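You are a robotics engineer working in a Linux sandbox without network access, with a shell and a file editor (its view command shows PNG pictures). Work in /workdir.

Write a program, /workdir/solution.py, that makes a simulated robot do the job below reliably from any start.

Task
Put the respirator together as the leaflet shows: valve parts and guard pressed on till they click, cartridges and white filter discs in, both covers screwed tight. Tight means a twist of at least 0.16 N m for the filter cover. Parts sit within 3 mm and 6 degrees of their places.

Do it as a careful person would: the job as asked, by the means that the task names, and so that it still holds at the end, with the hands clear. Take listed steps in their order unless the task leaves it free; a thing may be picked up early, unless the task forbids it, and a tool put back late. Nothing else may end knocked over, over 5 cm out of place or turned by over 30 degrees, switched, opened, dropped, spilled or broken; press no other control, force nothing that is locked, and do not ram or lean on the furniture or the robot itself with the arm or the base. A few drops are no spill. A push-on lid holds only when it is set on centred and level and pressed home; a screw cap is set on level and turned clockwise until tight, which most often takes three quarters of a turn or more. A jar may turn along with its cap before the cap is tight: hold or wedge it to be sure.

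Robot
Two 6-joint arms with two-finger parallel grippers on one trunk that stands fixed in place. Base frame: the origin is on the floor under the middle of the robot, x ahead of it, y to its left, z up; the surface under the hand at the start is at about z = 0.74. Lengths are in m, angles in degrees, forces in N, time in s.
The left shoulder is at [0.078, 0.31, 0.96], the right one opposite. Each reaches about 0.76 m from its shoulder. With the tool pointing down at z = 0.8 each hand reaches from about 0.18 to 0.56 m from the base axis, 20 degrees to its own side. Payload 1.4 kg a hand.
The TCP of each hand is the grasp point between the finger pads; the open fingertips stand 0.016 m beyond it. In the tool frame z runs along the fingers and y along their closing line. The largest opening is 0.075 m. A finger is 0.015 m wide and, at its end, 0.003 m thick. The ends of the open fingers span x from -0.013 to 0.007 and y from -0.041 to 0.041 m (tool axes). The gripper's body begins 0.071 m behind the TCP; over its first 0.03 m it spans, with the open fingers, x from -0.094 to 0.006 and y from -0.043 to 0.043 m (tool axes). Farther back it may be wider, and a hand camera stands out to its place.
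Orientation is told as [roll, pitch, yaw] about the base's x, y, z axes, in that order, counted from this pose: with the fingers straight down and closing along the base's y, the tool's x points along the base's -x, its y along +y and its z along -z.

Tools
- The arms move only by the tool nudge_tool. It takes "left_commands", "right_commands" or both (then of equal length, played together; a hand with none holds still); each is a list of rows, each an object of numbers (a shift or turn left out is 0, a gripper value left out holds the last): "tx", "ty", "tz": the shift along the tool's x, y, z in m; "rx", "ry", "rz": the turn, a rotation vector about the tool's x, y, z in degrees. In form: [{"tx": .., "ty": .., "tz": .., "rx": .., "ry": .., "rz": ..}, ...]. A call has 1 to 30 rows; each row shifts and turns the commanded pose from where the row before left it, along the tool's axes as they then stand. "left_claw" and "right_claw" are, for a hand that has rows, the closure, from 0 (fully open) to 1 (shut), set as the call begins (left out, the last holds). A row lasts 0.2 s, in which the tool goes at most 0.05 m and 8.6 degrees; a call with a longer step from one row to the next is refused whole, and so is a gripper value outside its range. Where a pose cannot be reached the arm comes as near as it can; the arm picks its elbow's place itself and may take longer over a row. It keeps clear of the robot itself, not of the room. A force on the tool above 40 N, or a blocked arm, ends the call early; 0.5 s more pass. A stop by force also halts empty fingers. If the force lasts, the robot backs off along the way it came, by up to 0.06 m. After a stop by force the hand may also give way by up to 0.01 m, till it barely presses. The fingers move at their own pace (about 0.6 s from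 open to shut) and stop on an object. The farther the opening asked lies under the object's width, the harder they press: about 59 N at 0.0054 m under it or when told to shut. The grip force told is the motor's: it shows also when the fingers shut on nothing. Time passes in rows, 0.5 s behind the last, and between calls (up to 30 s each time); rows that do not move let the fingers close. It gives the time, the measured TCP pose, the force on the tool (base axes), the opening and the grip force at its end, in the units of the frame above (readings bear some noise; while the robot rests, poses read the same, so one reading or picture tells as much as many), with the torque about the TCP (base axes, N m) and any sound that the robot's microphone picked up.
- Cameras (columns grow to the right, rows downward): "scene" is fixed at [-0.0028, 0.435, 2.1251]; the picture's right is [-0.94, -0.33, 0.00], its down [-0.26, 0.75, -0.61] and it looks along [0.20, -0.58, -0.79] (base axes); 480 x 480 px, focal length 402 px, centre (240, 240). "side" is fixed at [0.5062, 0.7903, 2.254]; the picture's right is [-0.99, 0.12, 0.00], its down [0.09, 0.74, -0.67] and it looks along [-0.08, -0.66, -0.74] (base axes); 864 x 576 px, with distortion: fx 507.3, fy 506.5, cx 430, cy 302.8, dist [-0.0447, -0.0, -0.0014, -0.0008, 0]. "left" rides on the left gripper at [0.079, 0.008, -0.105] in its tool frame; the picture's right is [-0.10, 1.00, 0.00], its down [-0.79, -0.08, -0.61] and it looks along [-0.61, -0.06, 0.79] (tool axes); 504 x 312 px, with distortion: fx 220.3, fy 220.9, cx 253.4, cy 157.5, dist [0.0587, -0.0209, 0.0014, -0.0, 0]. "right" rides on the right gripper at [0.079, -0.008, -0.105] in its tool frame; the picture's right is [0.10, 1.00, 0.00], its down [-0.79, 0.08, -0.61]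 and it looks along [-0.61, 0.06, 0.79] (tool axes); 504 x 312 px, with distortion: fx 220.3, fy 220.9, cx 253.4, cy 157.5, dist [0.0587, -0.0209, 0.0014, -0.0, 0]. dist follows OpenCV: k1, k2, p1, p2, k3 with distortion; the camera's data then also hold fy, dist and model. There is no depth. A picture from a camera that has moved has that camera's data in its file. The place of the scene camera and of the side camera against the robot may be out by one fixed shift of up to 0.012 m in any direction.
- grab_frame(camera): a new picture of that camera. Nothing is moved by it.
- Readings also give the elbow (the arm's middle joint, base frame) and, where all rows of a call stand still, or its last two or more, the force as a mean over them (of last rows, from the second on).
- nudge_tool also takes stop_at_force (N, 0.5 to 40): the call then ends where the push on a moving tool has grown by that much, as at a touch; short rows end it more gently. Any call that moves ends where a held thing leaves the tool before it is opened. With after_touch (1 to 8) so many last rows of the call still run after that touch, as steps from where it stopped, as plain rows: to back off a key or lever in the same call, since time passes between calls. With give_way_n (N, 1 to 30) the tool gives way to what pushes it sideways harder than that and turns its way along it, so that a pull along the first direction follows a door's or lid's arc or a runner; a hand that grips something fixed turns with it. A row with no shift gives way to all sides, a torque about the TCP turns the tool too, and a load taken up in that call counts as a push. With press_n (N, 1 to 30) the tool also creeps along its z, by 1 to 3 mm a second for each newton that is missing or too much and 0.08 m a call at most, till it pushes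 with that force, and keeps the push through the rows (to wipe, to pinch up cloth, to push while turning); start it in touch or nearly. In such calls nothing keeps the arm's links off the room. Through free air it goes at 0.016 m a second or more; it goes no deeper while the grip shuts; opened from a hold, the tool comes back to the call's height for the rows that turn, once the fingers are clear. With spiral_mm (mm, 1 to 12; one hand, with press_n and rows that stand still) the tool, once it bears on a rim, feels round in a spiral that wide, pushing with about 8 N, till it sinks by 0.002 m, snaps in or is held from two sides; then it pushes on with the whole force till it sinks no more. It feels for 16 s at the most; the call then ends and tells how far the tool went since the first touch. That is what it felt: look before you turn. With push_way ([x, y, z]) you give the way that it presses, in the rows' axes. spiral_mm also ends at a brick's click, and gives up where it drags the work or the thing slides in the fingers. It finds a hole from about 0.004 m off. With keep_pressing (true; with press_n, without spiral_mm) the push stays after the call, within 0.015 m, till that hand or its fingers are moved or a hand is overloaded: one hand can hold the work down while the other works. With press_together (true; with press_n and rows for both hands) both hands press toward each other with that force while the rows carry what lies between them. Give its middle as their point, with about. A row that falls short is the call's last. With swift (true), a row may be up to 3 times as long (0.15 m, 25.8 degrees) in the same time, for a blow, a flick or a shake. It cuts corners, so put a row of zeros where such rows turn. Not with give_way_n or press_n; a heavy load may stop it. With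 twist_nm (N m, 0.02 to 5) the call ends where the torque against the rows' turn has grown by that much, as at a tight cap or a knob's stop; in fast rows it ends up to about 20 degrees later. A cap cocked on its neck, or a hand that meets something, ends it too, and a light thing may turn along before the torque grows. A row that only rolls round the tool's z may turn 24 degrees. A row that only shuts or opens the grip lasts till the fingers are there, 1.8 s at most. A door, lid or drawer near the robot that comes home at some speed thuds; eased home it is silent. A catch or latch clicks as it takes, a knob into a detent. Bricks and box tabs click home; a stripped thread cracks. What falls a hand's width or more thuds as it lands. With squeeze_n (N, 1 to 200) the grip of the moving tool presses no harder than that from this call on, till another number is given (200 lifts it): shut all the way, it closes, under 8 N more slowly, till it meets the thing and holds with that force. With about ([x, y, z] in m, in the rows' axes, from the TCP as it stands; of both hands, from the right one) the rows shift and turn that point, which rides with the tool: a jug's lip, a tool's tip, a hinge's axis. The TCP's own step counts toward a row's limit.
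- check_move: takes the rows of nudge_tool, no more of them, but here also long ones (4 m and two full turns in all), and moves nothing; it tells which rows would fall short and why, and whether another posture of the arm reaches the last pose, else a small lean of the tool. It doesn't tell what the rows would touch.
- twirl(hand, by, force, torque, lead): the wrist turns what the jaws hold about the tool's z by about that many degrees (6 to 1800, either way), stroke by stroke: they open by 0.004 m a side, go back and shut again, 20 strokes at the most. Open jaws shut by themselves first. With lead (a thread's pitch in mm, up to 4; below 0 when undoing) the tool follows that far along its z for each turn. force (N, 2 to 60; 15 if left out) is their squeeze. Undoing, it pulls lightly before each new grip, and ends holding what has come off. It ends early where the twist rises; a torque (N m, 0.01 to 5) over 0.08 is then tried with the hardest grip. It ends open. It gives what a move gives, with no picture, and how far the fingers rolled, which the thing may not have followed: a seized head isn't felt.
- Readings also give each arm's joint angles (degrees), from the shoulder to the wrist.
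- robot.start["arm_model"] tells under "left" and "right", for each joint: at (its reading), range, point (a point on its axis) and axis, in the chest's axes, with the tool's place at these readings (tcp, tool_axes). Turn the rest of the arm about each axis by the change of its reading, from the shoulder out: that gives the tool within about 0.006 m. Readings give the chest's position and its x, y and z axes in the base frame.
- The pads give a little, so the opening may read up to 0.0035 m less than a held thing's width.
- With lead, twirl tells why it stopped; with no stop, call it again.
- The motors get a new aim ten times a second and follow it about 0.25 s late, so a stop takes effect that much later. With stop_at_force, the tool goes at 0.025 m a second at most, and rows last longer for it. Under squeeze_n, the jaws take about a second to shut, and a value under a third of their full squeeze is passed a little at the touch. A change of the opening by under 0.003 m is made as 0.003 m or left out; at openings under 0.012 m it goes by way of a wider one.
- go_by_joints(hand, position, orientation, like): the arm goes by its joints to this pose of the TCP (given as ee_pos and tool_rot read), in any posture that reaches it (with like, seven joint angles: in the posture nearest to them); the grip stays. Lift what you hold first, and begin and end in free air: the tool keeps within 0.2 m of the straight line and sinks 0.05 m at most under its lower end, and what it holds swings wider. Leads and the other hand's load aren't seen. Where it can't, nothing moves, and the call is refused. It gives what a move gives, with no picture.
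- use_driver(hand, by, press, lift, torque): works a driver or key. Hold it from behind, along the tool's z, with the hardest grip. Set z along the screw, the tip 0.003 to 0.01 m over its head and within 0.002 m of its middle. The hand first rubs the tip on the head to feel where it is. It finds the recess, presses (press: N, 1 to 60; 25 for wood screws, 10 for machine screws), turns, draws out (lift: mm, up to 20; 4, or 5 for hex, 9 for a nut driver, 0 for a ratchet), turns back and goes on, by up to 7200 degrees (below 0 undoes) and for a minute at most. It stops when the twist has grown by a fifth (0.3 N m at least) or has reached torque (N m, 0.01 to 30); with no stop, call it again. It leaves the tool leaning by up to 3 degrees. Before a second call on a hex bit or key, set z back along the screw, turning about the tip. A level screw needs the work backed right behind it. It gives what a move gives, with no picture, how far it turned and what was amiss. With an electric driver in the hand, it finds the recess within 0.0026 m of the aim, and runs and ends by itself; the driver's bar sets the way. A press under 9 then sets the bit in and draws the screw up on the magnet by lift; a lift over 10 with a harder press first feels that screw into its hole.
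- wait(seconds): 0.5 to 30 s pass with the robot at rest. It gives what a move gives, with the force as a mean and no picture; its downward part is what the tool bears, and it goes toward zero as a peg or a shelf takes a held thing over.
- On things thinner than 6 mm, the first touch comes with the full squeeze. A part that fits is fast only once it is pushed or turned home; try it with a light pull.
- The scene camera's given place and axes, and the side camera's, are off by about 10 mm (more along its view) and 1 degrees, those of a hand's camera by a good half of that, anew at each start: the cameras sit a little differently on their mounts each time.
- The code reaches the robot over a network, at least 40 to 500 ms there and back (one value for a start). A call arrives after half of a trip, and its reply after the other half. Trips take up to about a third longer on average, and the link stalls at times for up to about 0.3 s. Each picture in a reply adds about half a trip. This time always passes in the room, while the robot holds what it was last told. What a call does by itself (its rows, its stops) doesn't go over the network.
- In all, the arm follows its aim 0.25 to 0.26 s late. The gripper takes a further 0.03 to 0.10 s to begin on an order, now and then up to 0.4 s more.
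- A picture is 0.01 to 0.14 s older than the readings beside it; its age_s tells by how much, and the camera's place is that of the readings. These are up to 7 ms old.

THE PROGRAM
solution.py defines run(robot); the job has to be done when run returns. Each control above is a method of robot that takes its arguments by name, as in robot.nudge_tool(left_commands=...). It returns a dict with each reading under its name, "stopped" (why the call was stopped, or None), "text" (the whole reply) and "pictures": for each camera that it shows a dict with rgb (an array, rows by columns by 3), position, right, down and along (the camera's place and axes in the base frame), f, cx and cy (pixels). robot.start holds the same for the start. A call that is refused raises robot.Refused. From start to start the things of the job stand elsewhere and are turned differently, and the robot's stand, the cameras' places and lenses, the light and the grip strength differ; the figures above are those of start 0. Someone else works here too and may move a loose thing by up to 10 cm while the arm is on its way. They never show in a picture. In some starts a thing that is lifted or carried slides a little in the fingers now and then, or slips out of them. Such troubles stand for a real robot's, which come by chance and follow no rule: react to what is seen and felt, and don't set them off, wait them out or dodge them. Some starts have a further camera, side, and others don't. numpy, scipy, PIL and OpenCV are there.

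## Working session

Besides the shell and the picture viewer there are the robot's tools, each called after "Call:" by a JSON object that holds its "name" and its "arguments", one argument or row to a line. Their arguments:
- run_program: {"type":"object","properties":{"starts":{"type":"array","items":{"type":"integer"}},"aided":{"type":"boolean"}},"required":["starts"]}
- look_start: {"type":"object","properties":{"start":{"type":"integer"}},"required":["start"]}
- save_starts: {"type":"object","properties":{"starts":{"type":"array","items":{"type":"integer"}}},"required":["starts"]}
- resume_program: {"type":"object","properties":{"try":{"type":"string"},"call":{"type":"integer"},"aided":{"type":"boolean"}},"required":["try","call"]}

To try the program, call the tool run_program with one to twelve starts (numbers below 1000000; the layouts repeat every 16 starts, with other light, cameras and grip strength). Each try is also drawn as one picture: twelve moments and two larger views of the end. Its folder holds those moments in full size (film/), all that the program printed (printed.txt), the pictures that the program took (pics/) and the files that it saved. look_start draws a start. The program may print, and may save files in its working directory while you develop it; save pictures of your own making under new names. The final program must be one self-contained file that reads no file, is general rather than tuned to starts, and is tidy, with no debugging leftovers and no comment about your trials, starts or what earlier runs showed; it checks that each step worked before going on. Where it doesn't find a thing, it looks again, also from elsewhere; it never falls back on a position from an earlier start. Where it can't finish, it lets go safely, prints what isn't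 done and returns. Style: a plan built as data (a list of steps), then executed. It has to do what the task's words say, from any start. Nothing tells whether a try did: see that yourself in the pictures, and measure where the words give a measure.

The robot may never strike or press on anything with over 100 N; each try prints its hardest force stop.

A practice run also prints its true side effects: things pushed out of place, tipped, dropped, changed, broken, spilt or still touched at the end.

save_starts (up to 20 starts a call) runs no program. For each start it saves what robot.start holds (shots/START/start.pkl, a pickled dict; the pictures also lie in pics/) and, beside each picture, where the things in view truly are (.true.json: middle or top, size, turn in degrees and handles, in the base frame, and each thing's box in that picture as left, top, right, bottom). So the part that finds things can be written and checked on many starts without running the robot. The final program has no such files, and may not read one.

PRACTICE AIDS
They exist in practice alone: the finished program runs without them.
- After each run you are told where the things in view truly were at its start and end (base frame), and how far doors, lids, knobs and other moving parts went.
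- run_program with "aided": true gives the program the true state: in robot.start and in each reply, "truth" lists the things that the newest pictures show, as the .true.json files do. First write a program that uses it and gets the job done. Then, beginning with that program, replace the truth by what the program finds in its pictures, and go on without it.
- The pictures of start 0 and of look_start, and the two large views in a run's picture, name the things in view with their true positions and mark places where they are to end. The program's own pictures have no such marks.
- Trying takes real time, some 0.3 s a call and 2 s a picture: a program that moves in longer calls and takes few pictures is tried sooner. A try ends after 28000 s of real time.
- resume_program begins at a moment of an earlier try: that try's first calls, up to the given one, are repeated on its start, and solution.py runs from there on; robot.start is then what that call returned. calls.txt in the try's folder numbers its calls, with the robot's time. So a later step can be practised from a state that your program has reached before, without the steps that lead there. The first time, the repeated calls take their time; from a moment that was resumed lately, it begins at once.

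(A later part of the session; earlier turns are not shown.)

```bash
cd /workdir && cat src/d_sight.py src/e_find.py
```

```text
# ---------------------------------------------------------------- measuring in pictures

def sample(image, pixels, how=cv2.INTER_LINEAR):
    return cv2.remap(image, pixels.astype(np.float32), None, how, borderMode=cv2.BORDER_REPLICATE)


class View:
    """One picture of a hand camera."""

    def __init__(self, tool, picture, tools):
        self.tool, self.camera, self.belief = tool, tool.camera, tool.belief
        self.rgb = picture["rgb"].astype(np.float32)
        self.size = np.array(self.rgb.shape[1::-1])
        self.focal = np.array([picture["f"], picture.get("fy", picture["f"])])
        self.centre = np.array([picture["cx"], picture["cy"]]) - 0.5
        self.dist = np.array(picture.get("dist", np.zeros(5)), float)
        self.tools, self.q = tools, tool.q
        self.blind = np.zeros(self.rgb.shape[:2], np.uint8)
        self.found = {}     # for each thing, which points of its outline were found

    @property
    def eye(self):
        """Where the camera was, by what is known of the arm now."""
        return forward(self.tool.hand, self.q + self.tool.error[:6])[0] @ self.camera.local

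    def project(self, points):
        """Pixels of points given in the camera's frame."""
        x, y = np.moveaxis(points[..., :2] / np.maximum(points[..., 2:], 0.004), -1, 0)
        k1, k2, p1, p2, k3 = self.dist
        r = np.minimum(x * x + y * y, 2.2)
        scale = 1 + r * (k1 + r * (k2 + r * k3)) + np.clip(2 * (p1 * y + p2 * x), -0.02, 0.02)
        return np.stack([x * scale + p2 * r, y * scale + p1 * r], -1) * self.focal + self.centre

    def rays(self, pixels):
        """Directions in the camera's frame."""
        rays = np.c_[(pixels - self.centre) / self.focal, np.ones(len(pixels))]
        for _ in range(4):
            rays[:, :2] += (pixels - self.project(rays)) / self.focal
        return rays

    def flow(self, pose, points):
        """Pixels of a thing's points, and how they move with a step of its pose in the camera's frame."""
        pixels = self.project(pose(points))
        moves = [self.project(pose.nudged(step * 1e-5)(points)) - pixels for step in np.eye(6)]
        return pixels, np.stack(moves, -1) * 1e5

    def mask_hands(self):
        """Blinds the picture where a hand or the other arm is in the way."""
        self.blind[:] = 0
        to_camera = self.camera.pose.inv()
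        for tool in self.tools:
            lumps = hand_hulls(tool.hand, tool.opening)
            if tool is self.tool:
                lumps = map(tool.pose, lumps[:4] + [box((-94, -62, -130), (7, 62, -60))])
            else:
                joints = forward(tool.hand, tool.q + tool.error[:6])[2]
                cube = box((-35,) * 3, (35,) * 3)
                lumps = [*map(tool.pose, lumps + [box((-10, -30, -150), (100, 30, -85))]),
                         *(np.vstack([joints[i] + cube, joints[j] + cube]) for i, j in ((1, 2), (2, 3), (3, 5)))]
            for lump in lumps:
                points = to_camera(filled(lump, 6))
                points = points[points[:, 2] > 0.008]
                if len(points) > 2:
                    cv2.fillConvexPoly(self.blind, cv2.convexHull(self.project(points).round().astype(np.int32)), 1)
        self.blind[[0, -1]] = self.blind[:, [0, -1]] = 1
        self.blind = cv2.dilate(self.blind, np.ones((7, 7), np.uint8))

    def open_at(self, pixels):
        return sample(self.blind, pixels.reshape(len(pixels), -1, 2), cv2.INTER_NEAREST).reshape(pixels.shape[:-1]) == 0

    def cast(self, rays, own=None, own_pose=None):
        """For rays in the camera's frame: how far they go, what stuff they meet and whether it is the own part's."""
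        far, stuff, mine = np.full(len(rays), np.inf), np.full(len(rays), ELSE), np.zeros(len(rays), bool)
        units = rays / np.linalg.norm(rays, axis=1, keepdims=True)
        to_camera = self.camera.pose.inv()
        for part in self.belief.parts:
            riding = part.firm and part.parent is own
            pose = own_pose if part is own else own_pose @ part.local if riding else to_camera @ part.pose
            middle = pose(UP * HEIGHT[part.kind] / 2)
            near = np.flatnonzero(middle @ middle - (units @ middle) ** 2 < RADIUS[part.kind] ** 2 * 1.2
                                  + HEIGHT[part.kind] ** 2 / 4)
            unsquash = np.linalg.inv(part.squash)
            for lathe in SHAPES[part.kind] if len(near) else ():
                t, met = lathe.hit(pose.inv().t @ unsquash, rays[near] @ pose.R @ unsquash)
                first = t < far[near]
                far[near[first]], stuff[near[first]], mine[near[first]] = t[first], met[first], part is own or riding
        return far, stuff, mine

    def normals(self, pose, points, tangents):
        along = self.project(pose(points + 1e-5 * tangents)) - self.project(pose(points))
        return along[:, ::-1] * [1, -1] / np.maximum(np.linalg.norm(along, axis=1, keepdims=True), 1e-12)

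    def outline(self, part, pose):
        """The borders of a part that should show at this pose in the camera's frame: their points,
        their normals in the picture, pointing away from the telling stuff, and that stuff."""
        spacing = 3 * max(pose.t[2], 0.08) / self.focal[0]
        points, tangents = [], []
        for piece in [part] + [each for each in self.belief.parts if each.firm and each.parent is part]:
            local = Pose() if piece is part else piece.local
            for lathe in SHAPES[piece.kind]:
                places, ways = lathe.outline(np.linalg.solve(piece.squash, (pose @ local).inv().t), spacing)
                points.append(local(places @ piece.squash))
                tangents.append(ways @ piece.squash @ local.R.T)
        points, tangents = np.vstack(points), np.vstack(tangents)
        pixels, normals = self.project(pose(points)), self.normals(pose, points, tangents)
        inside = (pose(points)[:, 2] > 0.02) & (np.abs(pixels - self.centre) < self.size / 2 + 20).all(1)
        points, pixels, normals = points[inside], pixels[inside], normals[inside]
        if not len(points):
            return points, normals, np.zeros(0, int)
        rays = np.vstack([pose(points), self.rays(pixels - 0.3 * normals), self.rays(pixels + 0.3 * normals)])
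        far, stuff, mine = (each.reshape(3, -1) for each in self.cast(rays, part, pose))
        behind = stuff[1] < stuff[2]
        shown = (far[0] > 0.992) & (stuff[1] != stuff[2]) & (mine[1] | mine[2])
        return points[shown], np.where(behind[:, None], normals, -normals)[shown], stuff[1:].min(0)[shown]

    def snap(self, pose, spread, points, normals, stuffs):
        """The step, among those that the spread allows, which lays an outline best onto the picture."""
        some = slice(None, None, 1 + len(points) // 90)
        points, normals, stuffs = points[some], normals[some], stuffs[some]
        pixels, flow = self.flow(pose, points)
        root = np.linalg.cholesky(spread + 1e-12 * np.eye(6))
        _, sizes, modes = np.linalg.svd((flow @ root).reshape(-1, 6) / np.sqrt(len(points)), full_matrices=False)
        steps, sizes = root @ modes[:4].T / sizes[:4], sizes[:4]
        best, reach = np.zeros(4), np.minimum(3.5 * sizes, 45)
        while reach.max() > 1.6:
            pitch = 1.0
            while np.prod(2 * (reach // pitch) + 1) > 2500:
                pitch *= 1.2
            grid = np.meshgrid(*[np.arange(-(r // pitch), r // pitch + 1) * pitch for r in reach])
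            tries = best + np.stack(grid, -1).reshape(-1, 4)
            places = pixels + np.einsum("nij,hj->hni", flow @ steps, tries)
            soft = cv2.GaussianBlur(self.rgb, (0, 0), 0.6 * pitch)
            aside = normals * max(1.2, 0.8 * pitch)
            fall = ((sample(soft, places - aside) - sample(soft, places + aside)) * CONTRAST[stuffs]).sum(-1)
            score = (np.tanh(fall / 20) * self.open_at(places)).mean(1) - 0.004 * ((tries / sizes) ** 2).sum(1)
            best, reach = tries[score.argmax()], np.minimum(reach, 1.5 * pitch)
        return steps @ best

    def borders(self, pixels, normals, stuffs, reach):
        """How far along each normal the nearest fitting border lies, and how strong it is."""
        offsets = np.arange(-reach - 1.5, reach + 1.6, 0.25)
        places = pixels[:, None] + offsets[:, None] * normals[:, None]
        profile = (sample(self.rgb, places, cv2.INTER_CUBIC) * CONTRAST[stuffs][:, None]).sum(-1)
        fall = -4 * gaussian_filter1d(profile, 2.5, axis=1, order=1, mode="nearest")[:, 5:-5]
        before, at, after = fall[:, :-2], fall[:, 1:-1], fall[:, 2:]
        offsets = offsets[6:-6]
        score = np.where((at > before) & (at >= after), at, 0) * np.exp(-0.5 * (offsets / reach) ** 2)
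        pick = np.arange(len(score)), score.argmax(1)
        bend = np.minimum(before[pick] - 2 * at[pick] + after[pick], -1e-6)
        found = offsets[pick[1]] + np.clip(0.125 * (before[pick] - after[pick]) / bend, -0.2, 0.2)
        return found, np.where(score[pick] > 2, at[pick], 0)

    def fit(self, thing, outline, sigmas=None, least=None, count=0):
        """Lays an outline onto the picture and tells the filter if enough of it is found: the more,
        the less sure its place was. Returns whether it was, or None where too little of it is in sight.
        With sigmas, it is sought only that far from its place; least and count are the share and the
        number of its points that must be found."""
        prior = thing.against(self.camera)[0]
        if sigmas is None:
            spread = thing.spread(self.camera)
        else:
            root = turned(self.camera.pose.R.T, np.diag(sigmas))
            spread = root @ root.T
        points, normals, stuffs = outline(prior)
        if len(points) < 10 or self.open_at(self.project(prior(points))).sum() < 10:
            return None
        flow = self.flow(prior, points)[1].reshape(-1, 6)
        unsure = np.sqrt(np.mean(np.sum(flow @ spread * flow, 1)))
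        least = least or np.interp(unsure, [1.5, 5], [0.5, 0.6] if len(points) > 150 else [0.55, 0.72])
        step = self.snap(prior, spread, points, normals, stuffs)
        points, normals, stuffs = outline(prior.nudged(step))
        if len(points) < 10:
            return None
        certainty = np.linalg.inv(spread + 1e-12 * np.eye(6))
        for reach in (3, 2.5, 1.75, 1.5):
            pose = prior.nudged(step)
            pixels, flow = self.flow(pose, points)
            offsets, strength = self.borders(pixels, normals, stuffs, reach)
            shown = self.open_at(pixels)
            # Besides the pose, each stuff may look a little too wide, and the whole a little shifted.
            slack = np.c_[(stuffs[:, None] == np.unique(stuffs)) * 0.35, normals * 0.2]
            rows = np.c_[np.einsum("ni,nij->nj", normals, flow), slack]
            weights = shown * np.clip(strength / 12, 0, 1) ** 2 / 0.45 ** 2 / (1 + (offsets / (0.35 * reach)) ** 2)
            A, b = rows.T * weights @ rows, rows.T * weights @ offsets
            through = A[:6, 6:] @ np.linalg.inv(A[6:, 6:] + np.eye(slack.shape[1]))
            A, b = A[:6, :6] - through @ A[6:, :6], b[:6] - through @ b[6:]
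            step = step + np.linalg.solve(A + certainty, b - certainty @ step)
        if shown.sum() < max(10, 0.25 * len(shown)):
            return None
        found = self.found[thing] = ((strength > 2.5) & (np.abs(offsets) < 1.1))[shown]
        if step @ certainty @ step > 45 or found.mean() < least or found.sum() < count:
            return False
        sizes, ways = np.linalg.eigh(A)
        sizes = np.sqrt(np.maximum(sizes, 1e-3))
        self.belief.observe(thing, self.camera, pose, (ways * sizes).T, ways.T @ b / sizes)
        return True

    def measure(self, part, *demands, **more):
        return self.fit(part, lambda pose: self.outline(part, pose), *demands, **more)

    def measure_fingers(self):
        """The empty, open fingers tell how the camera sits on its hand."""
        tool = self.tool
        stations = np.r_[np.linspace(0.05, 0.95, 14), 1.2, 1.5, 1.8, 2.5, np.linspace(3.08, 3.9, 8), np.linspace(4.1, 4.9, 12)]
        points, tangents = [], []
        for which, edges in enumerate(FINGER_EDGES):
            corners = finger_points(tool.hand, which, tool.opening, edges)
            along = np.diff(corners, axis=0)[stations.astype(int)]
            points.append(corners[stations.astype(int)] + along * (stations % 1)[:, None])
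            tangents.append(along * (1 - 2 * which) * SIDE[tool.hand])
        points, tangents = np.vstack(points), np.vstack(tangents)
        black = np.full(len(points), list(STUFFS).index("k"))
        self.blind[:] = 0
        self.fit(tool, lambda pose: (points, self.normals(pose, points, tangents), black))
        self.mask_hands()

# ---------------------------------------------------------------- finding things in pictures

CELL = 2 * MM
GRID_X, GRID_Y = 0.1 + np.arange(350) * CELL, -0.6 + np.arange(600) * CELL
GRID = np.dstack(np.meshgrid(GRID_X, GRID_Y, indexing="ij"))
COMPASS = np.c_[np.cos(np.arange(16) * np.pi / 8), np.sin(np.arange(16) * np.pi / 8)]
# How a round thing stands out: the mix of log red, green and blue that is higher on it and by how much,
# the radii that show this colour, a radius just outside, and the heights of its top and its foot (mm).
LOOKS = {"blue": ((-0.3, -0.7, 1), 0.4, (0, 10), 20, 3, 0),
         "orange": ((1, -1, 0), 0.25, (0, 8), 18, 3, 0),
         "cover": ((-1, 1, 0), 0.5, (29,), 40, 32, 0),
         "white": ((0, 0, 1), 0.3, (0, 12, 23), 34, 3, -3),
         "seat": ((0, 0, 1), 0.2, (3, 13), 20, 14, 0),
         "guard": ((-0.3, -0.4, -0.3), 0.4, (0, 16), 25, 33, 0),
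         "cup": ((-1, 0, 0), 0.5, (14, 26), 37, 0, -34),
         "port": ((-1, 0, 0), 0.4, (6, 13), 24, 0, -20)}


def moved(image, offset):
    """A map whose cells hold what lies at this offset from them."""
    shift = np.float32([[1, 0, -offset[1] / CELL], [0, 1, -offset[0] / CELL]])
    return cv2.warpAffine(image, shift, image.shape[::-1], flags=cv2.INTER_NEAREST, borderValue=np.nan)


class Overhead:
    """A view laid flat, to search it for things that stand upright."""

    def __init__(self, view):
        self.view, self.eye = view, view.eye
        self.logs = np.log(view.rgb + 10)

    def flat(self, image, z, zoom=1):
        """The image on the plane at height z; not a number where it does not show that."""
        points = self.eye.inv()(np.insert(GRID[2::5, 2::5], 2, z, axis=2))
        pixels = cv2.resize(self.view.project(points).astype(np.float32), None, fx=5 * zoom, fy=5 * zoom)
        depth = cv2.resize(points[..., 2].astype(np.float32), None, fx=5 * zoom, fy=5 * zoom)
        hidden = (sample(self.view.blind, pixels, cv2.INTER_NEAREST) > 0) | (depth < 0.05) | (depth > 0.5)
        return np.where(hidden, np.float32("nan"), sample(image, pixels))

    def rings(self, z):
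        """How much the picture looks like circles within circles round each cell."""
        grey = self.flat(self.logs.mean(2), z, 2)
        slope = cv2.Sobel(grey, -1, 0, 1) + 1j * cv2.Sobel(grey, -1, 1, 0)
        with np.errstate(invalid="ignore"):
            grain = np.nan_to_num(slope ** 2 / (np.abs(slope) ** 2 + 0.15 ** 2))
        offsets = np.arange(-13, 14)[:, None] + 1j * np.arange(-13, 14)
        kernel = (np.abs(np.abs(offsets) - 7.5) < 5) * np.exp(2j * np.angle(offsets))
        return sum(cv2.filter2D(cv2.resize(part(grain), None, fx=0.5, fy=0.5, interpolation=cv2.INTER_AREA), -1, part(kernel))
                   for part in (np.real, np.imag)) / np.abs(kernel).sum()

    def likeness(self, kind, z):
        """For each cell, from 0 to about 1: how much it looks as if such a thing stood there with its foot at z."""
        if kind == "cartridge":
            return self.rings(z + HEIGHT[kind]) / 0.6
        mix, step, inner, outer, top, foot = LOOKS[kind]
        colour = self.logs @ np.float32(mix)
        upper, lower = self.flat(colour, z + top * MM), self.flat(colour, z + foot * MM)
        total, count = 0, 0
        for way in COMPASS * MM:
            inside = np.min([moved(upper, way * radius) for radius in inner], 0)
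            facing = (self.eye.t[0] - GRID_X[:, None]) * way[0] + (self.eye.t[1] - GRID_Y) * way[1] > 0
            rise = inside - np.where(facing, moved(lower, way * outer), moved(upper, way * outer))
            total, count = total + np.nan_to_num(np.clip(rise / step, 0, 1)), count + np.isfinite(rise)
        return cv2.GaussianBlur(total / np.maximum(count, 14), (0, 0), 1)

    def places(self, kind):
        """The likeliest poses of a loose part."""
        z = BOARD_Z + (0.005 if kind == "white" else -0.001)
        score = self.likeness(kind, z)
        peaks = (score >= 0.72) & (score == cv2.dilate(score, np.ones((21, 21))))
        return [Pose([*place, z]) for place in GRID[peaks][np.argsort(-score[peaks])[:4]]]

    def facepiece_places(self, tops):
        """The likeliest pose of the facepiece, given for each site what shows there and at what height."""
        maps = {top: self.likeness(top[0], BOARD_Z + top[1]) for top in set(tops.values())}
        best, places = 0.6, []
        for yaw in np.arange(0, 360, 5) * DEG:
            turn = rot(UP * yaw)
            scores = np.nan_to_num([moved(maps[top], turn @ SITES[site]) for site, top in tops.items()])
            score = (scores.sum(0) + scores.min(0)) / 4
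            if score.max() > best:
                best, places = score.max(), [Pose([*GRID.reshape(-1, 2)[score.argmax()], BOARD_Z], turn)]
        return places


def find_furniture(views):
    """From the survey's views: the board's pose, and a height map of all that stays in its place."""
    stack = np.array([[each.flat(each.logs[..., colour].copy(), BOARD_Z) for colour in range(3)]
                      for each in map(Overhead, views)])
    red, green, blue = np.ma.median(np.ma.masked_invalid(stack), axis=0).filled(0)
    wood, best = np.clip(red - blue, 0.1, 0.4), -np.inf
    offsets = np.dstack(np.meshgrid(np.arange(-110, 111), np.arange(-180, 181), indexing="ij")) * CELL
    for yaw in np.arange(-12, 12.1, 0.5) * DEG:
        turn = rot(UP * yaw)
        kernel = np.float32((np.abs(offsets @ turn[:2, :2]) < BOARD_HALF).all(2))
        score = cv2.filter2D(wood, -1, kernel / kernel.sum(), borderType=cv2.BORDER_CONSTANT)
        if score.max() > best:
            best, board = score.max(), Pose([*GRID.reshape(-1, 2)[score.argmax()], BOARD_Z], turn)

    local = (GRID - board.t[:2]) @ board.R[:2, :2]
    on_board = (np.abs(local) < BOARD_HALF).all(2)
    heights = np.where(on_board, BOARD_Z, TABLE_Z)
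    for place, radius in BOARD_STANDS:
        heights[np.linalg.norm(local - place, axis=2) < radius] = STAND_Z
    heights[GRID_X < BODY_FRONT] = BODY_TOP

    behind = (local[..., 0] > BOARD_HALF[0] + 0.004) & (np.abs(local[..., 1]) < 0.35)
    paper = cv2.morphologyEx(np.uint8(behind & (blue > np.median(green[on_board]) - 0.08)), cv2.MORPH_OPEN, np.ones((5, 25)))
    x, y = local[(paper > 0) if paper.sum() > 1500 else behind].T
    foot = np.percentile(x, 0.5)
    ends = np.percentile(y[x < foot + 0.03], [0, 100]) + [-0.01, 0.01]
    slope = np.clip((local[..., 0] - foot) / np.tan(LEAFLET_LEAN), 0, 0.27)
    leaflet = TABLE_Z + slope * (local[..., 1] > ends[0]) * (local[..., 1] < ends[1])
    return board, np.float32(np.maximum(heights, leaflet))
```

```bash
cd /workdir && cat src/f_move.py src/g_scene.py
```

```text
# ---------------------------------------------------------------- moving

ROW_KEYS = ("tx", "ty", "tz", "rx", "ry", "rz")
JOINT_LAG = np.array([0.22, 0.7, 0.2, 0.38, 0.35, 0.28]) * DEG   # how far a joint trails its command
IDLE_LAG = np.array([1.5, 0.6, 5, 0.6, 0.6, 1.5])                # how much of that a resting joint may keep
JOINT_SAG = np.array([0, 0.1, 0, 0.15, 0, 0]) * DEG
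JOINT_STIFFNESS = np.array([80, 80, 80, 10, 10, 10.0])   # N m a radian
FULL_OPENING = 0.075
HOVER_Z = 0.91


class Trouble(Exception):
    """A step did not work out."""


def row(start, move):
    return dict(zip(ROW_KEYS, np.r_[move[:3] @ start.R, move[3:] @ start.R / DEG].tolist()))


class Arm:
    """Drives one arm. Poses given to it are true ones; 'command' is in terms of the readings."""

    def __init__(self, scene, hand):
        self.scene, self.hand = scene, hand
        self.command, self.command_known = read_pose(scene.reply, hand), False
        self.tool = Tool(scene.belief, hand, inverse(hand, self.command)[0])
        self.pivot = (arm_base(hand) + JOINT_POINTS[0])[:2]
        self.held = None
        self.release = FULL_OPENING     # the opening that frees what it works on

    def reading(self, name):
        return self.scene.reply[f"{self.hand}_{name}"]

    def bearing(self, point):
        x, y = point[:2] - self.pivot
        return np.arctan2(y, x)

    def distance(self, points):
        return np.linalg.norm(points[..., :2] - self.pivot, axis=-1)

    def slack(self, pose):
        """By how many degrees a pose is within reach."""
        q, stretch = self.tool.joints_for(pose)
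        return min((q - JOINT_LOW).min() / DEG, (JOINT_HIGH - q).min() / DEG, stretch / MM - 3)

    def raised(self, pose, z=HOVER_Z):
        """A pose at no less than this height, leaning outward as much as it must to be in reach."""
        tries = [Pose([*pose.t[:2], max(pose.t[2], z)], rot(rot(UP * self.bearing(pose.t)) @ [0, -lean, 0]) @ pose.R)
                 for lean in np.arange(0, 25, 2) * DEG]
        return next((each for each in tries if self.slack(each) > 1.5), max(tries, key=self.slack))

    def clears_body(self, pose):
        """Whether the robot's own check lets the hand go down to this pose, with the other arm out of the way."""
        self.scene.park(self.scene.arms[OTHER[self.hand]])
        above, goal = (forward(self.hand, self.tool.joints_for(each)[0])[0] for each in (self.raised(pose), pose))
        rows = [row(self.command, self.command.step_to(above)), row(above, above.step_to(goal))]
        return "no clear posture" not in self.scene.robot.check_move(**{self.hand + "_commands": rows})["text"]

    def send(self, commands=(), still=1, opening=None, pace=1.0, may_stop=False, **options):
        """Runs the command through these poses; returns why the robot stopped, if it did and may."""
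        rows = []
        for goal in commands:
            move = self.command.step_to(goal)
            count = int(np.ceil(max(norm(move[:3]) / 0.04 / pace, norm(move[3:]) / (7.5 * DEG) / pace, 1)))
            for _ in range(count):
                rows.append(row(self.command, move / count))
                self.command = self.command.nudged(move / count)
        rows += [{}] * still
        if opening is not None:
            options[self.hand + "_claw"] = float(np.clip(1 - opening / FULL_OPENING, 0, 1))
        for first in range(0, len(rows), 30):
            reply = self.scene.call("nudge_tool", **{self.hand + "_commands": rows[first:first + 30]}, **options)
            why = reply["stopped"] or next((key for key in reply if "out of reach" in key), None)
            if why:
                self.command, self.command_known = read_pose(reply, self.hand), "now the measured one" in why
                if not may_stop:
                    raise Trouble(f"the {self.hand} arm stopped: {why}")
                return why
        return None

    def aim(self, q, before):
        """The command under which the joints, coming from 'before', come to rest at q."""
        q = q - JOINT_SAG + JOINT_LAG * np.clip((q - before) / (0.4 * DEG), -1, 1)
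        return forward(self.hand, np.clip(q, JOINT_LOW, JOINT_HIGH))[0]

    def line(self, pose, **options):
        """Straight to a pose."""
        if self.slack(pose) < -1:
            raise Trouble(f"the {self.hand} arm does not reach")
        return self.send([self.aim(self.tool.joints_for(pose)[0], self.tool.q)], **options)

    def rise(self, z=HOVER_Z, pace=0.6):
        """Straight up; in free air the robot's command is then set anew if a stop has left it in doubt."""
        now = self.tool.pose
        if now.t[2] < z - 0.012:
            steps = [self.raised(now, height) for height in (min(now.t[2] + 0.03, z), z)]
            self.send([self.aim(self.tool.joints_for(pose)[0], self.tool.q) for pose in steps], pace=pace)
        if not self.command_known:
            command = read_pose(self.scene.reply, self.hand)
            self.scene.call("go_by_joints", hand=self.hand, position=self.reading("ee_pos"),
                            orientation=self.reading("tool_rot"), like=self.reading("joint angles"))
            self.command, self.command_known = command, True

    def travel(self, pose, z=HOVER_Z, **options):
        """Up to a safe height and over to above a pose, with all joints turning evenly."""
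        self.rise(z)
        start, goal = self.tool.q, self.tool.joints_for(self.raised(pose, z))[0]
        if np.abs(goal - start).max() > 2 * DEG or options:
            count = int(np.abs(goal - start).max() / (6 * DEG)) + 1
            path = [forward(self.hand, start + (goal - start) * i / count)[0] for i in range(1, count)]
            self.send(path + [self.aim(goal, start)], **options)

    def miss(self, pose, point):
        """By how much a point of the hand is off the place that it has at the given pose."""
        return pose(point) - self.tool.pose(point)

    def trim(self, pose, point, within=0.5 * MM, over=1.2 * MM, tries=8):
        """Brings a point of the hand to its place at the pose, over a short way and with little force; it may
        stay 'over' too high and 2 mm too low. Only the shoulder and two wrist joints move, as they stick the least."""
        for _ in range(tries):
            miss = self.miss(pose, point)
            joints = [3, 4] if -over < miss[2] < 2 * MM else [1, 3, 4]
            if len(joints) == 2 and norm(miss[:2]) < within:
                break
            now, jacobian, _ = forward(self.hand, self.tool.q)
            turns = np.zeros(6)
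            turns[joints] = np.linalg.solve(carried(jacobian, now.R @ point)[:len(joints), joints], miss[:len(joints)])
            way = np.sign(turns) * (np.abs(turns) > 0.06 * DEG)
            rest = self.tool.q - JOINT_SAG
            lag = (inverse(self.hand, self.command)[0] - rest) / JOINT_LAG
            idle = np.clip(lag, -IDLE_LAG, IDLE_LAG)
            poised = rest + JOINT_LAG * np.where(way, way * np.clip(way * lag, 0.85, 2), idle)
            path = np.linspace(poised, poised + turns * np.abs(way), int(norm(miss) / (2.5 * MM)) + 2)[1:]
            self.send([forward(self.hand, q)[0] for q in np.clip(path, JOINT_LOW, JOINT_HIGH)])
        return self.miss(pose, point)

    def pushing(self, q, point, force):
        """The command under which the arm, held up at q, pushes with this force at a point of the hand."""
        now, jacobian, _ = forward(self.hand, q + self.tool.error[:6])
        torques = force @ carried(jacobian, now.R @ point)[:3]
        return forward(self.hand, np.clip(q - JOINT_SAG + torques / JOINT_STIFFNESS, JOINT_LOW, JOINT_HIGH))[0]

    def relax(self):
        """Stops pushing."""
        self.send([forward(self.hand, self.tool.q - JOINT_SAG)[0]], still=2, pace=0.4, may_stop=True)

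# ---------------------------------------------------------------- keeping track of the scene

INVENTORY = ("facepiece", "cover", "cover", "cartridge", "cartridge", "white", "white",
             "blue", "blue", "orange", "guard", "seat")
# Places to look from: x, y toward the hand's own side, z, heading toward that side and lean in degrees.
LOOKOUTS = ((0.24, 0.30, 0.94, 0, 0), (0.24, 0.10, 0.95, 0, 0), (0.36, 0.05, 0.95, -15, 6),
            (0.46, 0.10, 0.94, -10, 20), (0.50, 0.32, 0.93, 0, 20), (0.37, 0.31, 0.94, 12, 8))
PARK = (0.24, 0.42, 0.98, 0, 0)


def lookout(hand, x, y, z, heading, lean):
    return Pose([x, y * SIDE[hand], z], tool_axes(heading * DEG * SIDE[hand], lean * DEG))


def cells(points):
    """The map cells under these points."""
    i, j = np.rint((points[..., :2] - GRID[0, 0]) / CELL).astype(int).T
    return np.clip(i, 0, len(GRID_X) - 1), np.clip(j, 0, len(GRID_Y) - 1)


class Scene:
    """The robot with its two arms, and what it knows of the things before it."""

    def __init__(self, robot):
        self.robot, self.reply = robot, robot.start
        self.clicks = 0
        self.belief = Belief()
        self.arms = {hand: Arm(self, hand) for hand in HANDS}
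        self.parts = [Part(self.belief, kind) for kind in INVENTORY]
        self.face = self.parts[0]
        self.board = self.ground = self.view = self.face_stood = None

    def call(self, name, **arguments):
        self.reply = getattr(self.robot, name)(**arguments)
        self.clicks += any(sound in str(self.reply.get("heard")) for sound in ("snap", "click"))
        for hand, arm in self.arms.items():
            arm.tool.moved_to(inverse(hand, read_pose(self.reply, hand))[0])
            arm.tool.opening = arm.reading("gripper_width")
        return self.reply

    def fitted(self, site):
        """The parts at a site, from the lowest up."""
        return sorted((part for part in self.parts if part.site == site), key=lambda part: part.middle[2])

    def look(self, arm, search=False):
        """Takes a picture and measures the parts in it; with search, it also seeks those that are missing.
        Tells for each part whether it showed, or None if it was out of sight."""
        picture = self.robot.grab_frame(camera=arm.hand)["pictures"][arm.hand]
        view = self.view = View(arm.tool, picture, [each.tool for each in self.arms.values()])
        view.mask_hands()
        if search and not arm.held and arm.tool.opening > 0.025:
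            view.measure_fingers()
        shown = dict.fromkeys(self.parts)
        for _ in range(2):
            for part in sorted(self.belief.parts, key=lambda part: part.site is None):
                if not part.firm and not shown[part]:
                    shown[part] = view.measure(part)
        for part in self.belief.parts:
            if shown[part]:
                part.seen, part.missed = part.seen + 1, 0
            elif shown[part] is False:
                part.missed += 1
        if search:
            self.search(view, shown)
        return shown

    def search(self, view, shown):
        overhead = Overhead(view)
        for kind in dict.fromkeys(INVENTORY):
            wanted = [part for part in self.parts if part.kind == kind and part.parent is None
                      and not shown[part] and (part.missed or part.seen < 2)]
            if not wanted:
                continue
            places = overhead.facepiece_places(self.tops()) if kind == "facepiece" else overhead.places(kind)
            for pose in places:
                part = min(wanted, key=lambda part: norm(part.pose.t - pose.t) if part.seen else 0.15, default=None)
                if part and self.try_at(view, part, pose, shown):
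                    shown[part] = True
                    wanted.remove(part)
            for part in wanted:
                if part.missed > min(part.seen, 2):
                    part.seen = 0

    def tops(self):
        """What shows at each site of the facepiece, and at what height."""
        tops = {"port": ("port", PORT_AT[2] * MM)} | dict.fromkeys(CUPS, ("cup", CUP_AT[0][2] * MM))
        for site in SITES:
            for part in self.fitted(site):
                if part.kind != "blue":
                    tops[site] = (part.kind, part.local.t[2])
        return tops

    def crowded(self, part, shown):
        """Whether another part stands where this one is thought to be."""
        for other in self.belief.parts:
            if other is not part and other.parent is None and not other.missed:
                room = 0.75 * (RADIUS[part.kind] + RADIUS[other.kind])
                if other.kind == part.kind and not shown[other]:
                    room += 0.04
                if norm((other.pose.t - part.pose.t)[:2]) < room:
                    return True
        return False

    def try_at(self, view, part, pose, shown):
        """Takes it that the part stands about at this pose if the picture bears that out."""
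        before = self.belief.snapshot()
        part.seen, part.missed = 1, 0
        if part is self.face:
            part.restart(pose, doubt((40, 40, 0.4), (0.3, 0.3, 15)))
            found = view.measure(part, doubt(4, (2, 2, 4)), 0.7)
        else:
            part.restart(pose, doubt((40, 40, 5), (9, 9, 20)))
            found = (not self.crowded(part, shown) and view.measure(part, doubt(4, (8, 8, 20)), 0.84)
                     and not self.crowded(part, shown))
        if not found:
            self.belief.restore(before)
        return found

    def level(self, part, z, surely=True):
        """Takes in that a part stands upright at this height; unless surely, only if the pictures agree."""
        upright = Pose([*part.pose.t[:2], z], turn_onto(part.pose.R[:, 2], UP) @ part.pose.R)
        rows = np.diag(1 / doubt(0.6, 0.4))[2:5]
        miss, spread = rows @ upright.step_to(part.pose), rows @ part.spread() @ rows.T
        if surely or (np.trace(spread) > 3 and miss @ np.linalg.solve(spread + 25 * np.eye(3), miss) < 12):
            self.belief.observe(part, None, upright, rows)

    def settle(self):
        """Parts that lie wholly on the board or the table are level with it."""
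        for part in self.belief.parts:
            under = self.ground[np.linalg.norm(GRID - part.pose.t[:2], axis=2) < RADIUS[part.kind] + 0.006]
            if part.parent is None and len(under) and np.ptp(under) < MM:
                self.level(part, under[0], surely=False)

    def park(self, arm):
        arm.travel(lookout(arm.hand, *PARK))

    def survey(self, parts, least=0):
        """Looks from one place after another, at least so many times, until these parts are well known."""
        views = []
        for x_off, y_off, z_off in ((0, 0, 0), (0.03, 0.07, -0.02), (-0.02, -0.05, -0.02)):
            spots = [(arm, lookout(hand, *spot).shifted([x_off, y_off * SIDE[hand], z_off]))
                     for hand, arm in self.arms.items() for spot in LOOKOUTS]
            if self.board:
                spots.sort(key=lambda spot: min(norm(spot[1].t + [0.08, 0, 0] - part.pose.t) for part in parts))
            for arm, pose in spots:
                if len(views) >= least and all(part.seen > 1 and not part.missed for part in parts):
                    return views
                self.park(self.arms[OTHER[arm.hand]])
                arm.travel(pose, opening=None if arm.held else FULL_OPENING * (pose.t[0] < 0.3))
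                self.look(arm, search=True)
                views.append(self.view)
        lost = [NAMES[part.kind] for part in parts if not part.seen]
        if lost:
            raise Trouble("cannot find the " + " or the ".join(lost))
        return views

    def terrain(self, without=()):
        """A height map of all that lies about."""
        heights = self.ground.copy()
        for part in self.belief.parts:
            if part not in without and part.parent not in without:
                near = np.linalg.norm(GRID - part.middle[:2], axis=2) < RADIUS[part.kind] + 0.01
                eye = part.pose.t + 20 * UP
                rays = np.insert(GRID[near] - eye[:2], 2, -20, axis=1)
                for lathe in SHAPES[part.kind]:
                    far = lathe.hit(part.pose.inv()(eye), rays @ part.pose.R)[0]
                    heights[near] = np.maximum(heights[near], eye[2] - 20 * far)
        return heights
```

```bash
cd /workdir && cat src/h_plan.py
```

```text
# ---------------------------------------------------------------- choosing grips and places

TIP = np.array([-1, 0, 10]) * MM    # the point between the pads that takes hold
FINGERTIPS = np.array([[5, 0, 15], [-7.5, 0, 14]]) * MM
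# In mm: the width gripped, the gap beside each open finger, the heights of the fingertips and of the
# top over the foot. In degrees: the hand's lean, best and steepest for fitting. The squeeze in N.
# In mm over the board: the height of the foot just clear of its site, and when it sits there;
# and how much higher it may seem to rest.
Handling = namedtuple("Handling", "width gap low top lean steepest squeeze above seated leeway")
HANDLING = {"facepiece": Handling(62, 6.5, 59, 97, 10, 45, 60, 0, 0, 0),
            "seat": Handling(30, 8, 7, 22, 12, 22, 45, 61, 52, 4),
            "orange": Handling(13, 7, 3, 12, 12, 25, 4, 77, 67, 3),
            "guard": Handling(39, 8, 18, 33, 12, 22, 45, 75, 50, 4),
            "blue": Handling(13, 7, 3, 12, 18, 28, 4, 70, 54, 3.5),
            "cartridge": Handling(57, 7, 17, 26, 8, 20, 30, 82.5, 66, 3),
            "white": Handling(56, 7, -1.5, 3, 10, 20, 6, 97, 93.5, 2),
            "cover": Handling(69, 3, 12, 33, 8, 20, 30, 102, 75.5, 1.8)}
Grip = namedtuple("Grip", "cost arm part site how heading lean")
Strokes = namedtuple("Strokes", "score arm lean first last holder fork")
TURNING_Z, FORK_Z = 95 * MM, 64 * MM    # heights of the TIP over the board


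def hand_cloud(hand, opening):
    """Points all over a hand, with some air round its body."""
    lumps = hand_hulls(hand, opening)
    padded = [lump + 6 * MM * np.sign(lump - lump.mean(0)) for lump in lumps[4:]]
    return np.vstack([filled(lump, 4) for lump in lumps[:4] + padded])


class Room:
    """Tells how near a hand comes to what lies about."""

    def __init__(self, heights):
        self.layers = np.array([cv2.dilate(heights, cv2.getStructuringElement(cv2.MORPH_ELLIPSE, (size, size)))
                                for size in (3, 5, 7, 11)])

    def cost(self, points):
        i, j = cells(points)
        return (np.inf, 4, 1.5, 0.5, 0)[(self.layers[:, i, j] < points[:, 2]).all(1).sum()]


def grip_pose(grip, up=0.0):
    """The hand's pose for a grip, or so many mm short of it."""
    axes, pose = tool_axes(grip.heading, grip.lean * DEG), grip.part.pose
    dip = -((FINGERTIPS - TIP) @ axes.T)[:, 2].min()
    foot = Pose(pose(SITES.get(grip.site, 0 * UP)), turn_onto(UP, pose.R[:, 2]))
    along = min(up, grip.how.top - grip.how.low + 6)
    return (foot @ Pose(UP * ((grip.how.low + along) * MM + dip) - axes @ TIP, axes)).shifted(UP * (up - along) * MM)


def holding(arm, in_hand, point, turn=0.0, tilt=0.0):
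    """The hand's pose that has a held part upright with its foot at a point; the hand heads straight out
    from its arm but for 'turn'. With tilt, hand and part lean so much less."""
    axis = in_hand.R[:, 2]
    axes = tool_axes(arm.bearing(point) + turn, np.arctan2(-axis[0], -axis[2]))
    axes = turn_onto(axes @ axis, UP) @ axes
    axes = rot(axes[:, 1] * tilt) @ axes
    return Pose(point - axes @ in_hand.t, axes)


def grips(scene, part, site=None, how=None):
    """All ways to take a part, or the facepiece by one of its sites."""
    how = how or HANDLING[part.kind]
    room = Room(scene.terrain(without=() if site else (part,)))
    found = []
    for arm in scene.arms.values():
        cloud = hand_cloud(arm.hand, (how.width + 2 * how.gap) * MM)
        centre = part.pose(SITES.get(site, 0 * UP))
        for turn, more in product(range(-100, 101, 10), range(-30, 51, 4)) if arm.distance(centre) < 0.72 else ():
            grip = Grip(0, arm, part, site, how, arm.bearing(centre) + turn * DEG, how.lean + more + 2)
            if not -18 < grip.lean < 62:
                continue
            poses = grip_pose(grip), grip_pose(grip, how.top - how.low + 6)
            slack = min(map(arm.slack, poses))
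            if slack > 2:
                near = max(room.cost(pose(cloud) + UP * max(1.5 - how.low, 0) * MM) for pose in poses)
                cost = abs(grip.lean - how.lean) / 8 + abs(turn) / 60 + near + max(5 - slack, 0) / 3
                found += [grip._replace(cost=cost)] * bool(np.isfinite(near))
    return sorted(found, key=lambda grip: grip.cost)


def first_clear(options, what):
    """The first of these (grip, ...) that the robot's own body is not in the way of."""
    for option in options[:40]:
        if option[0].arm.clears_body(grip_pose(option[0])):
            return option
    raise Trouble("no way to take the " + what)


def serves(scene, arm, in_hand, how, site):
    """By how many degrees an arm reaches a site with a part held so."""
    return min(arm.slack(holding(arm, in_hand, scene.face.pose(SITES[site] + UP * z * MM)))
               for z in (how.seated, how.above + 8))


def choose_grip(scene, parts, sites):
    """The best grip on one of these parts and the site for it; no site if it has to be taken anew on the way."""
    options = []
    for part in parts:
        slacks = {}
        for grip in grips(scene, part):
            options.append((grip._replace(cost=grip.cost + 20), None))
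            for site in sites if 0 <= grip.lean <= grip.how.steepest else ():
                key = grip.arm, grip.lean, site
                if key not in slacks:
                    slacks[key] = serves(scene, grip.arm, grip_pose(grip).inv() @ part.pose, grip.how, site)
                if slacks[key] > 2:
                    stretch = grip.arm.distance(scene.face.pose(SITES[site]))
                    options.append((grip._replace(cost=grip.cost + 15 * stretch + max(5 - slacks[key], 0) / 2), site))
    return first_clear(sorted(options, key=lambda option: option[0].cost), NAMES[parts[0].kind])


def distance_map(blocked):
    return cv2.distanceTransform(np.uint8(~blocked), cv2.DIST_L2, 5) * CELL


def choose_rest(scene, arm, taker):
    """Where on the board a hand can put its part down for 'taker' to have it within easy reach: the arguments
    of holding()."""
    part, heights = arm.held, scene.terrain(without=(arm.held,))
    places = GRID[::5, ::5].reshape(-1, 2)
    flat = distance_map(np.abs(scene.ground - BOARD_Z) > MM)[cells(places)] - RADIUS[part.kind]
    free = distance_map(heights > STAND_Z + MM)[cells(places)] - RADIUS[part.kind]
    costs = (np.abs(taker.distance(places) - 0.36) + 0.1 * np.linalg.norm(places - part.pose.t[:2], axis=1)
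             + 2 * np.maximum(0.05 - free, 0) + np.maximum(0.33 - places[:, 0], 0))
    good = (flat > 0.008) & (free > 0.015)
    room, cloud = Room(heights), hand_cloud(arm.hand, arm.release)
    for tilt in np.array([0, 10, 20, 30]) * DEG:
        for place, turn in product(places[good][np.argsort(costs[good])[:150]], np.array([0, 35, -35]) * DEG):
            point = np.r_[place, BOARD_Z + RADIUS[part.kind] * np.sin(tilt)]
            pose = holding(arm, part.local, point, turn, tilt)
            if arm.slack(pose) > 3 and room.cost(pose(cloud) + 4 * MM * UP) == 0 and arm.clears_body(pose):
                return point, turn, tilt
    raise Trouble("no place to put the " + NAMES[part.kind])


def strain(scene, places, turn, sites):
    """How far the arms have to stretch for these sites with the facepiece at each of these places."""
    left, right = ([arm.distance(places + (turn @ SITES[site])[:2]) for site in sites] for arm in scene.arms.values())
    if sites == PORT:
        return np.minimum(left[0], right[0]) - 0.035
    return np.minimum(np.maximum(left[0], right[1]), np.maximum(left[1], right[0])) + 0.12 * turn[0, 0] ** 2


def choose_shift(scene, sites):
    """A grip on the facepiece and a better pose for it, unless these sites are handy as it stands."""
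    face = scene.face
    now = strain(scene, face.pose.t[:2], face.pose.R, sites)
    if now < (0.485 if any(part.kind == "white" and part.site for part in scene.parts) else 0.468):
        return None
    heights = scene.terrain(without=(face,))
    places = GRID[::3, ::3][scene.ground[::3, ::3] == np.float32(BOARD_Z)]
    edge = distance_map(scene.ground < BOARD_Z - MM)
    fixed, loose = distance_map(scene.ground > BOARD_Z + MM), distance_map(heights > scene.ground + MM)
    goals = []
    for angle in np.arange(-170, 181, 10) * DEG:
        turn, free = turn_onto(face.pose.R[:, 2], UP) @ face.pose.R @ rot(UP * angle), np.inf
        for centre, radius, foot in FOOTPRINT:
            under = cells(places + (turn @ centre)[:2] * MM)
            free = np.minimum(free, loose[under] - radius * MM - 0.018)
            if foot:
                free = np.minimum(free, np.minimum(fixed[under] - 0.008, edge[under] + 0.004) - radius * MM)
        stretch = strain(scene, places, turn, sites)
        costs = (np.maximum(stretch, 0.435) + 0.5 * np.maximum(0.015 - free, 0) + 0.008 * abs(angle)
                 + 0.02 * np.linalg.norm(places - face.pose.t[:2], axis=1) + np.maximum(0.37 - places[:, 0], 0))
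        costs[(free < 0) | (stretch > now - 0.012)] = np.inf
        goals += [(costs[i], Pose([*places[i], BOARD_Z], turn)) for i in np.argsort(costs)[:1] if np.isfinite(costs[i])]
    ways = []
    for site in CUPS if goals else ():
        covers = [part for part in scene.fitted(site) if part.kind == "cover"]
        if not covers or covers[0].firm:
            how = HANDLING["facepiece"]
            ways += grips(scene, face, site, how._replace(width=69, gap=3, low=82, top=103) if covers else how)
    room, options = Room(heights), []
    for (cost, goal), grip in product(sorted(goals, key=lambda goal: goal[0])[:14], sorted(ways, key=lambda way: way.cost)[:150]):
        pose = goal @ face.pose.inv() @ grip_pose(grip)
        if grip.arm.slack(pose) > 4 and room.cost(pose(hand_cloud(grip.arm.hand, FULL_OPENING))) == 0:
            options.append((grip._replace(cost=cost + 0.002 * grip.cost), goal, pose))
    for grip, goal, pose in sorted(options, key=lambda option: option[0].cost)[:40]:
        if grip.arm.clears_body(grip_pose(grip)) and grip.arm.clears_body(pose):
            return grip, goal
    return None


def at_site(scene, site, z, heading, lean):
    """The hand's pose with its TIP on the axis of a site."""
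    axes = tool_axes(heading, lean * DEG)
    return Pose(scene.face.pose(SITES[site] + UP * z) - axes @ TIP, axes)


def fork_pose(scene, site, heading, lean, back=0.0):
    """The pose of a hand whose open fingers fork round the cup at a site, or so many mm short of it."""
    way = rot(UP * heading) @ [-1, 0, 0.3]
    return at_site(scene, site, FORK_Z, heading, lean).shifted(way * back * MM)


def choose_strokes(scene, site):
    """How one hand turns the cover at a site while the other's open fingers fork round the other cup."""
    far = CUPS[1 - CUPS.index(site)]
    centre = scene.face.pose(SITES[site])
    along = centre - scene.face.pose(SITES[far])
    hand = "left" if along[1] > 0 else "right"
    arm, holder = scene.arms[hand], scene.arms[OTHER[hand]]
    cloud, fork_cloud = (hand_cloud(each.hand, FULL_OPENING) for each in (arm, holder))
    room, options = Room(scene.terrain(without=(scene.face,))), []
    headings = arm.bearing(centre) + np.arange(110, -111, -5) * DEG
    turning = {lean: [at_site(scene, site, TURNING_Z, heading, lean) for heading in headings] for lean in (5, 10, 15, 20)}
    reached = {lean: [arm.slack(pose) > 2 and arm.slack(pose.shifted(0.022 * UP)) > 0 for pose in poses]
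               for lean, poses in turning.items()}
    for fork_lean, aside in product((62, 55, 48), (0, 15, -15, 30, -30)):
        fork_heading = np.arctan2(along[1], along[0]) + aside * DEG
        path = [fork_pose(scene, far, fork_heading, fork_lean, back) for back in (0, 30, 60)]
        if min(map(holder.slack, path)) < 3 or max(room.cost(pose(fork_cloud)) for pose in path) > 0:
            continue
        tree = cKDTree(path[0](fork_cloud))
        for lean, poses in turning.items():
            free = [ok and tree.query(pose(cloud), distance_upper_bound=0.012)[0].min() > 0.012
                    for ok, pose in zip(reached[lean], poses)]
            for first, count in product(range(len(free)), range(5, 20)):
                if sum(free[first:first + count]) == count:
                    ends = headings[first], headings[first + count - 1]
                    score = 5 * count - 1.5 * lean - 0.5 * abs(aside) - 0.1 * abs(np.mean(ends) - headings.mean()) / DEG
                    options.append(Strokes(score, arm, lean, *ends, holder, (far, fork_heading, fork_lean)))
    if not options:
        raise Trouble("no way to hold the facepiece and turn the cover")
    return max(options, key=lambda strokes: strokes.score)
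```

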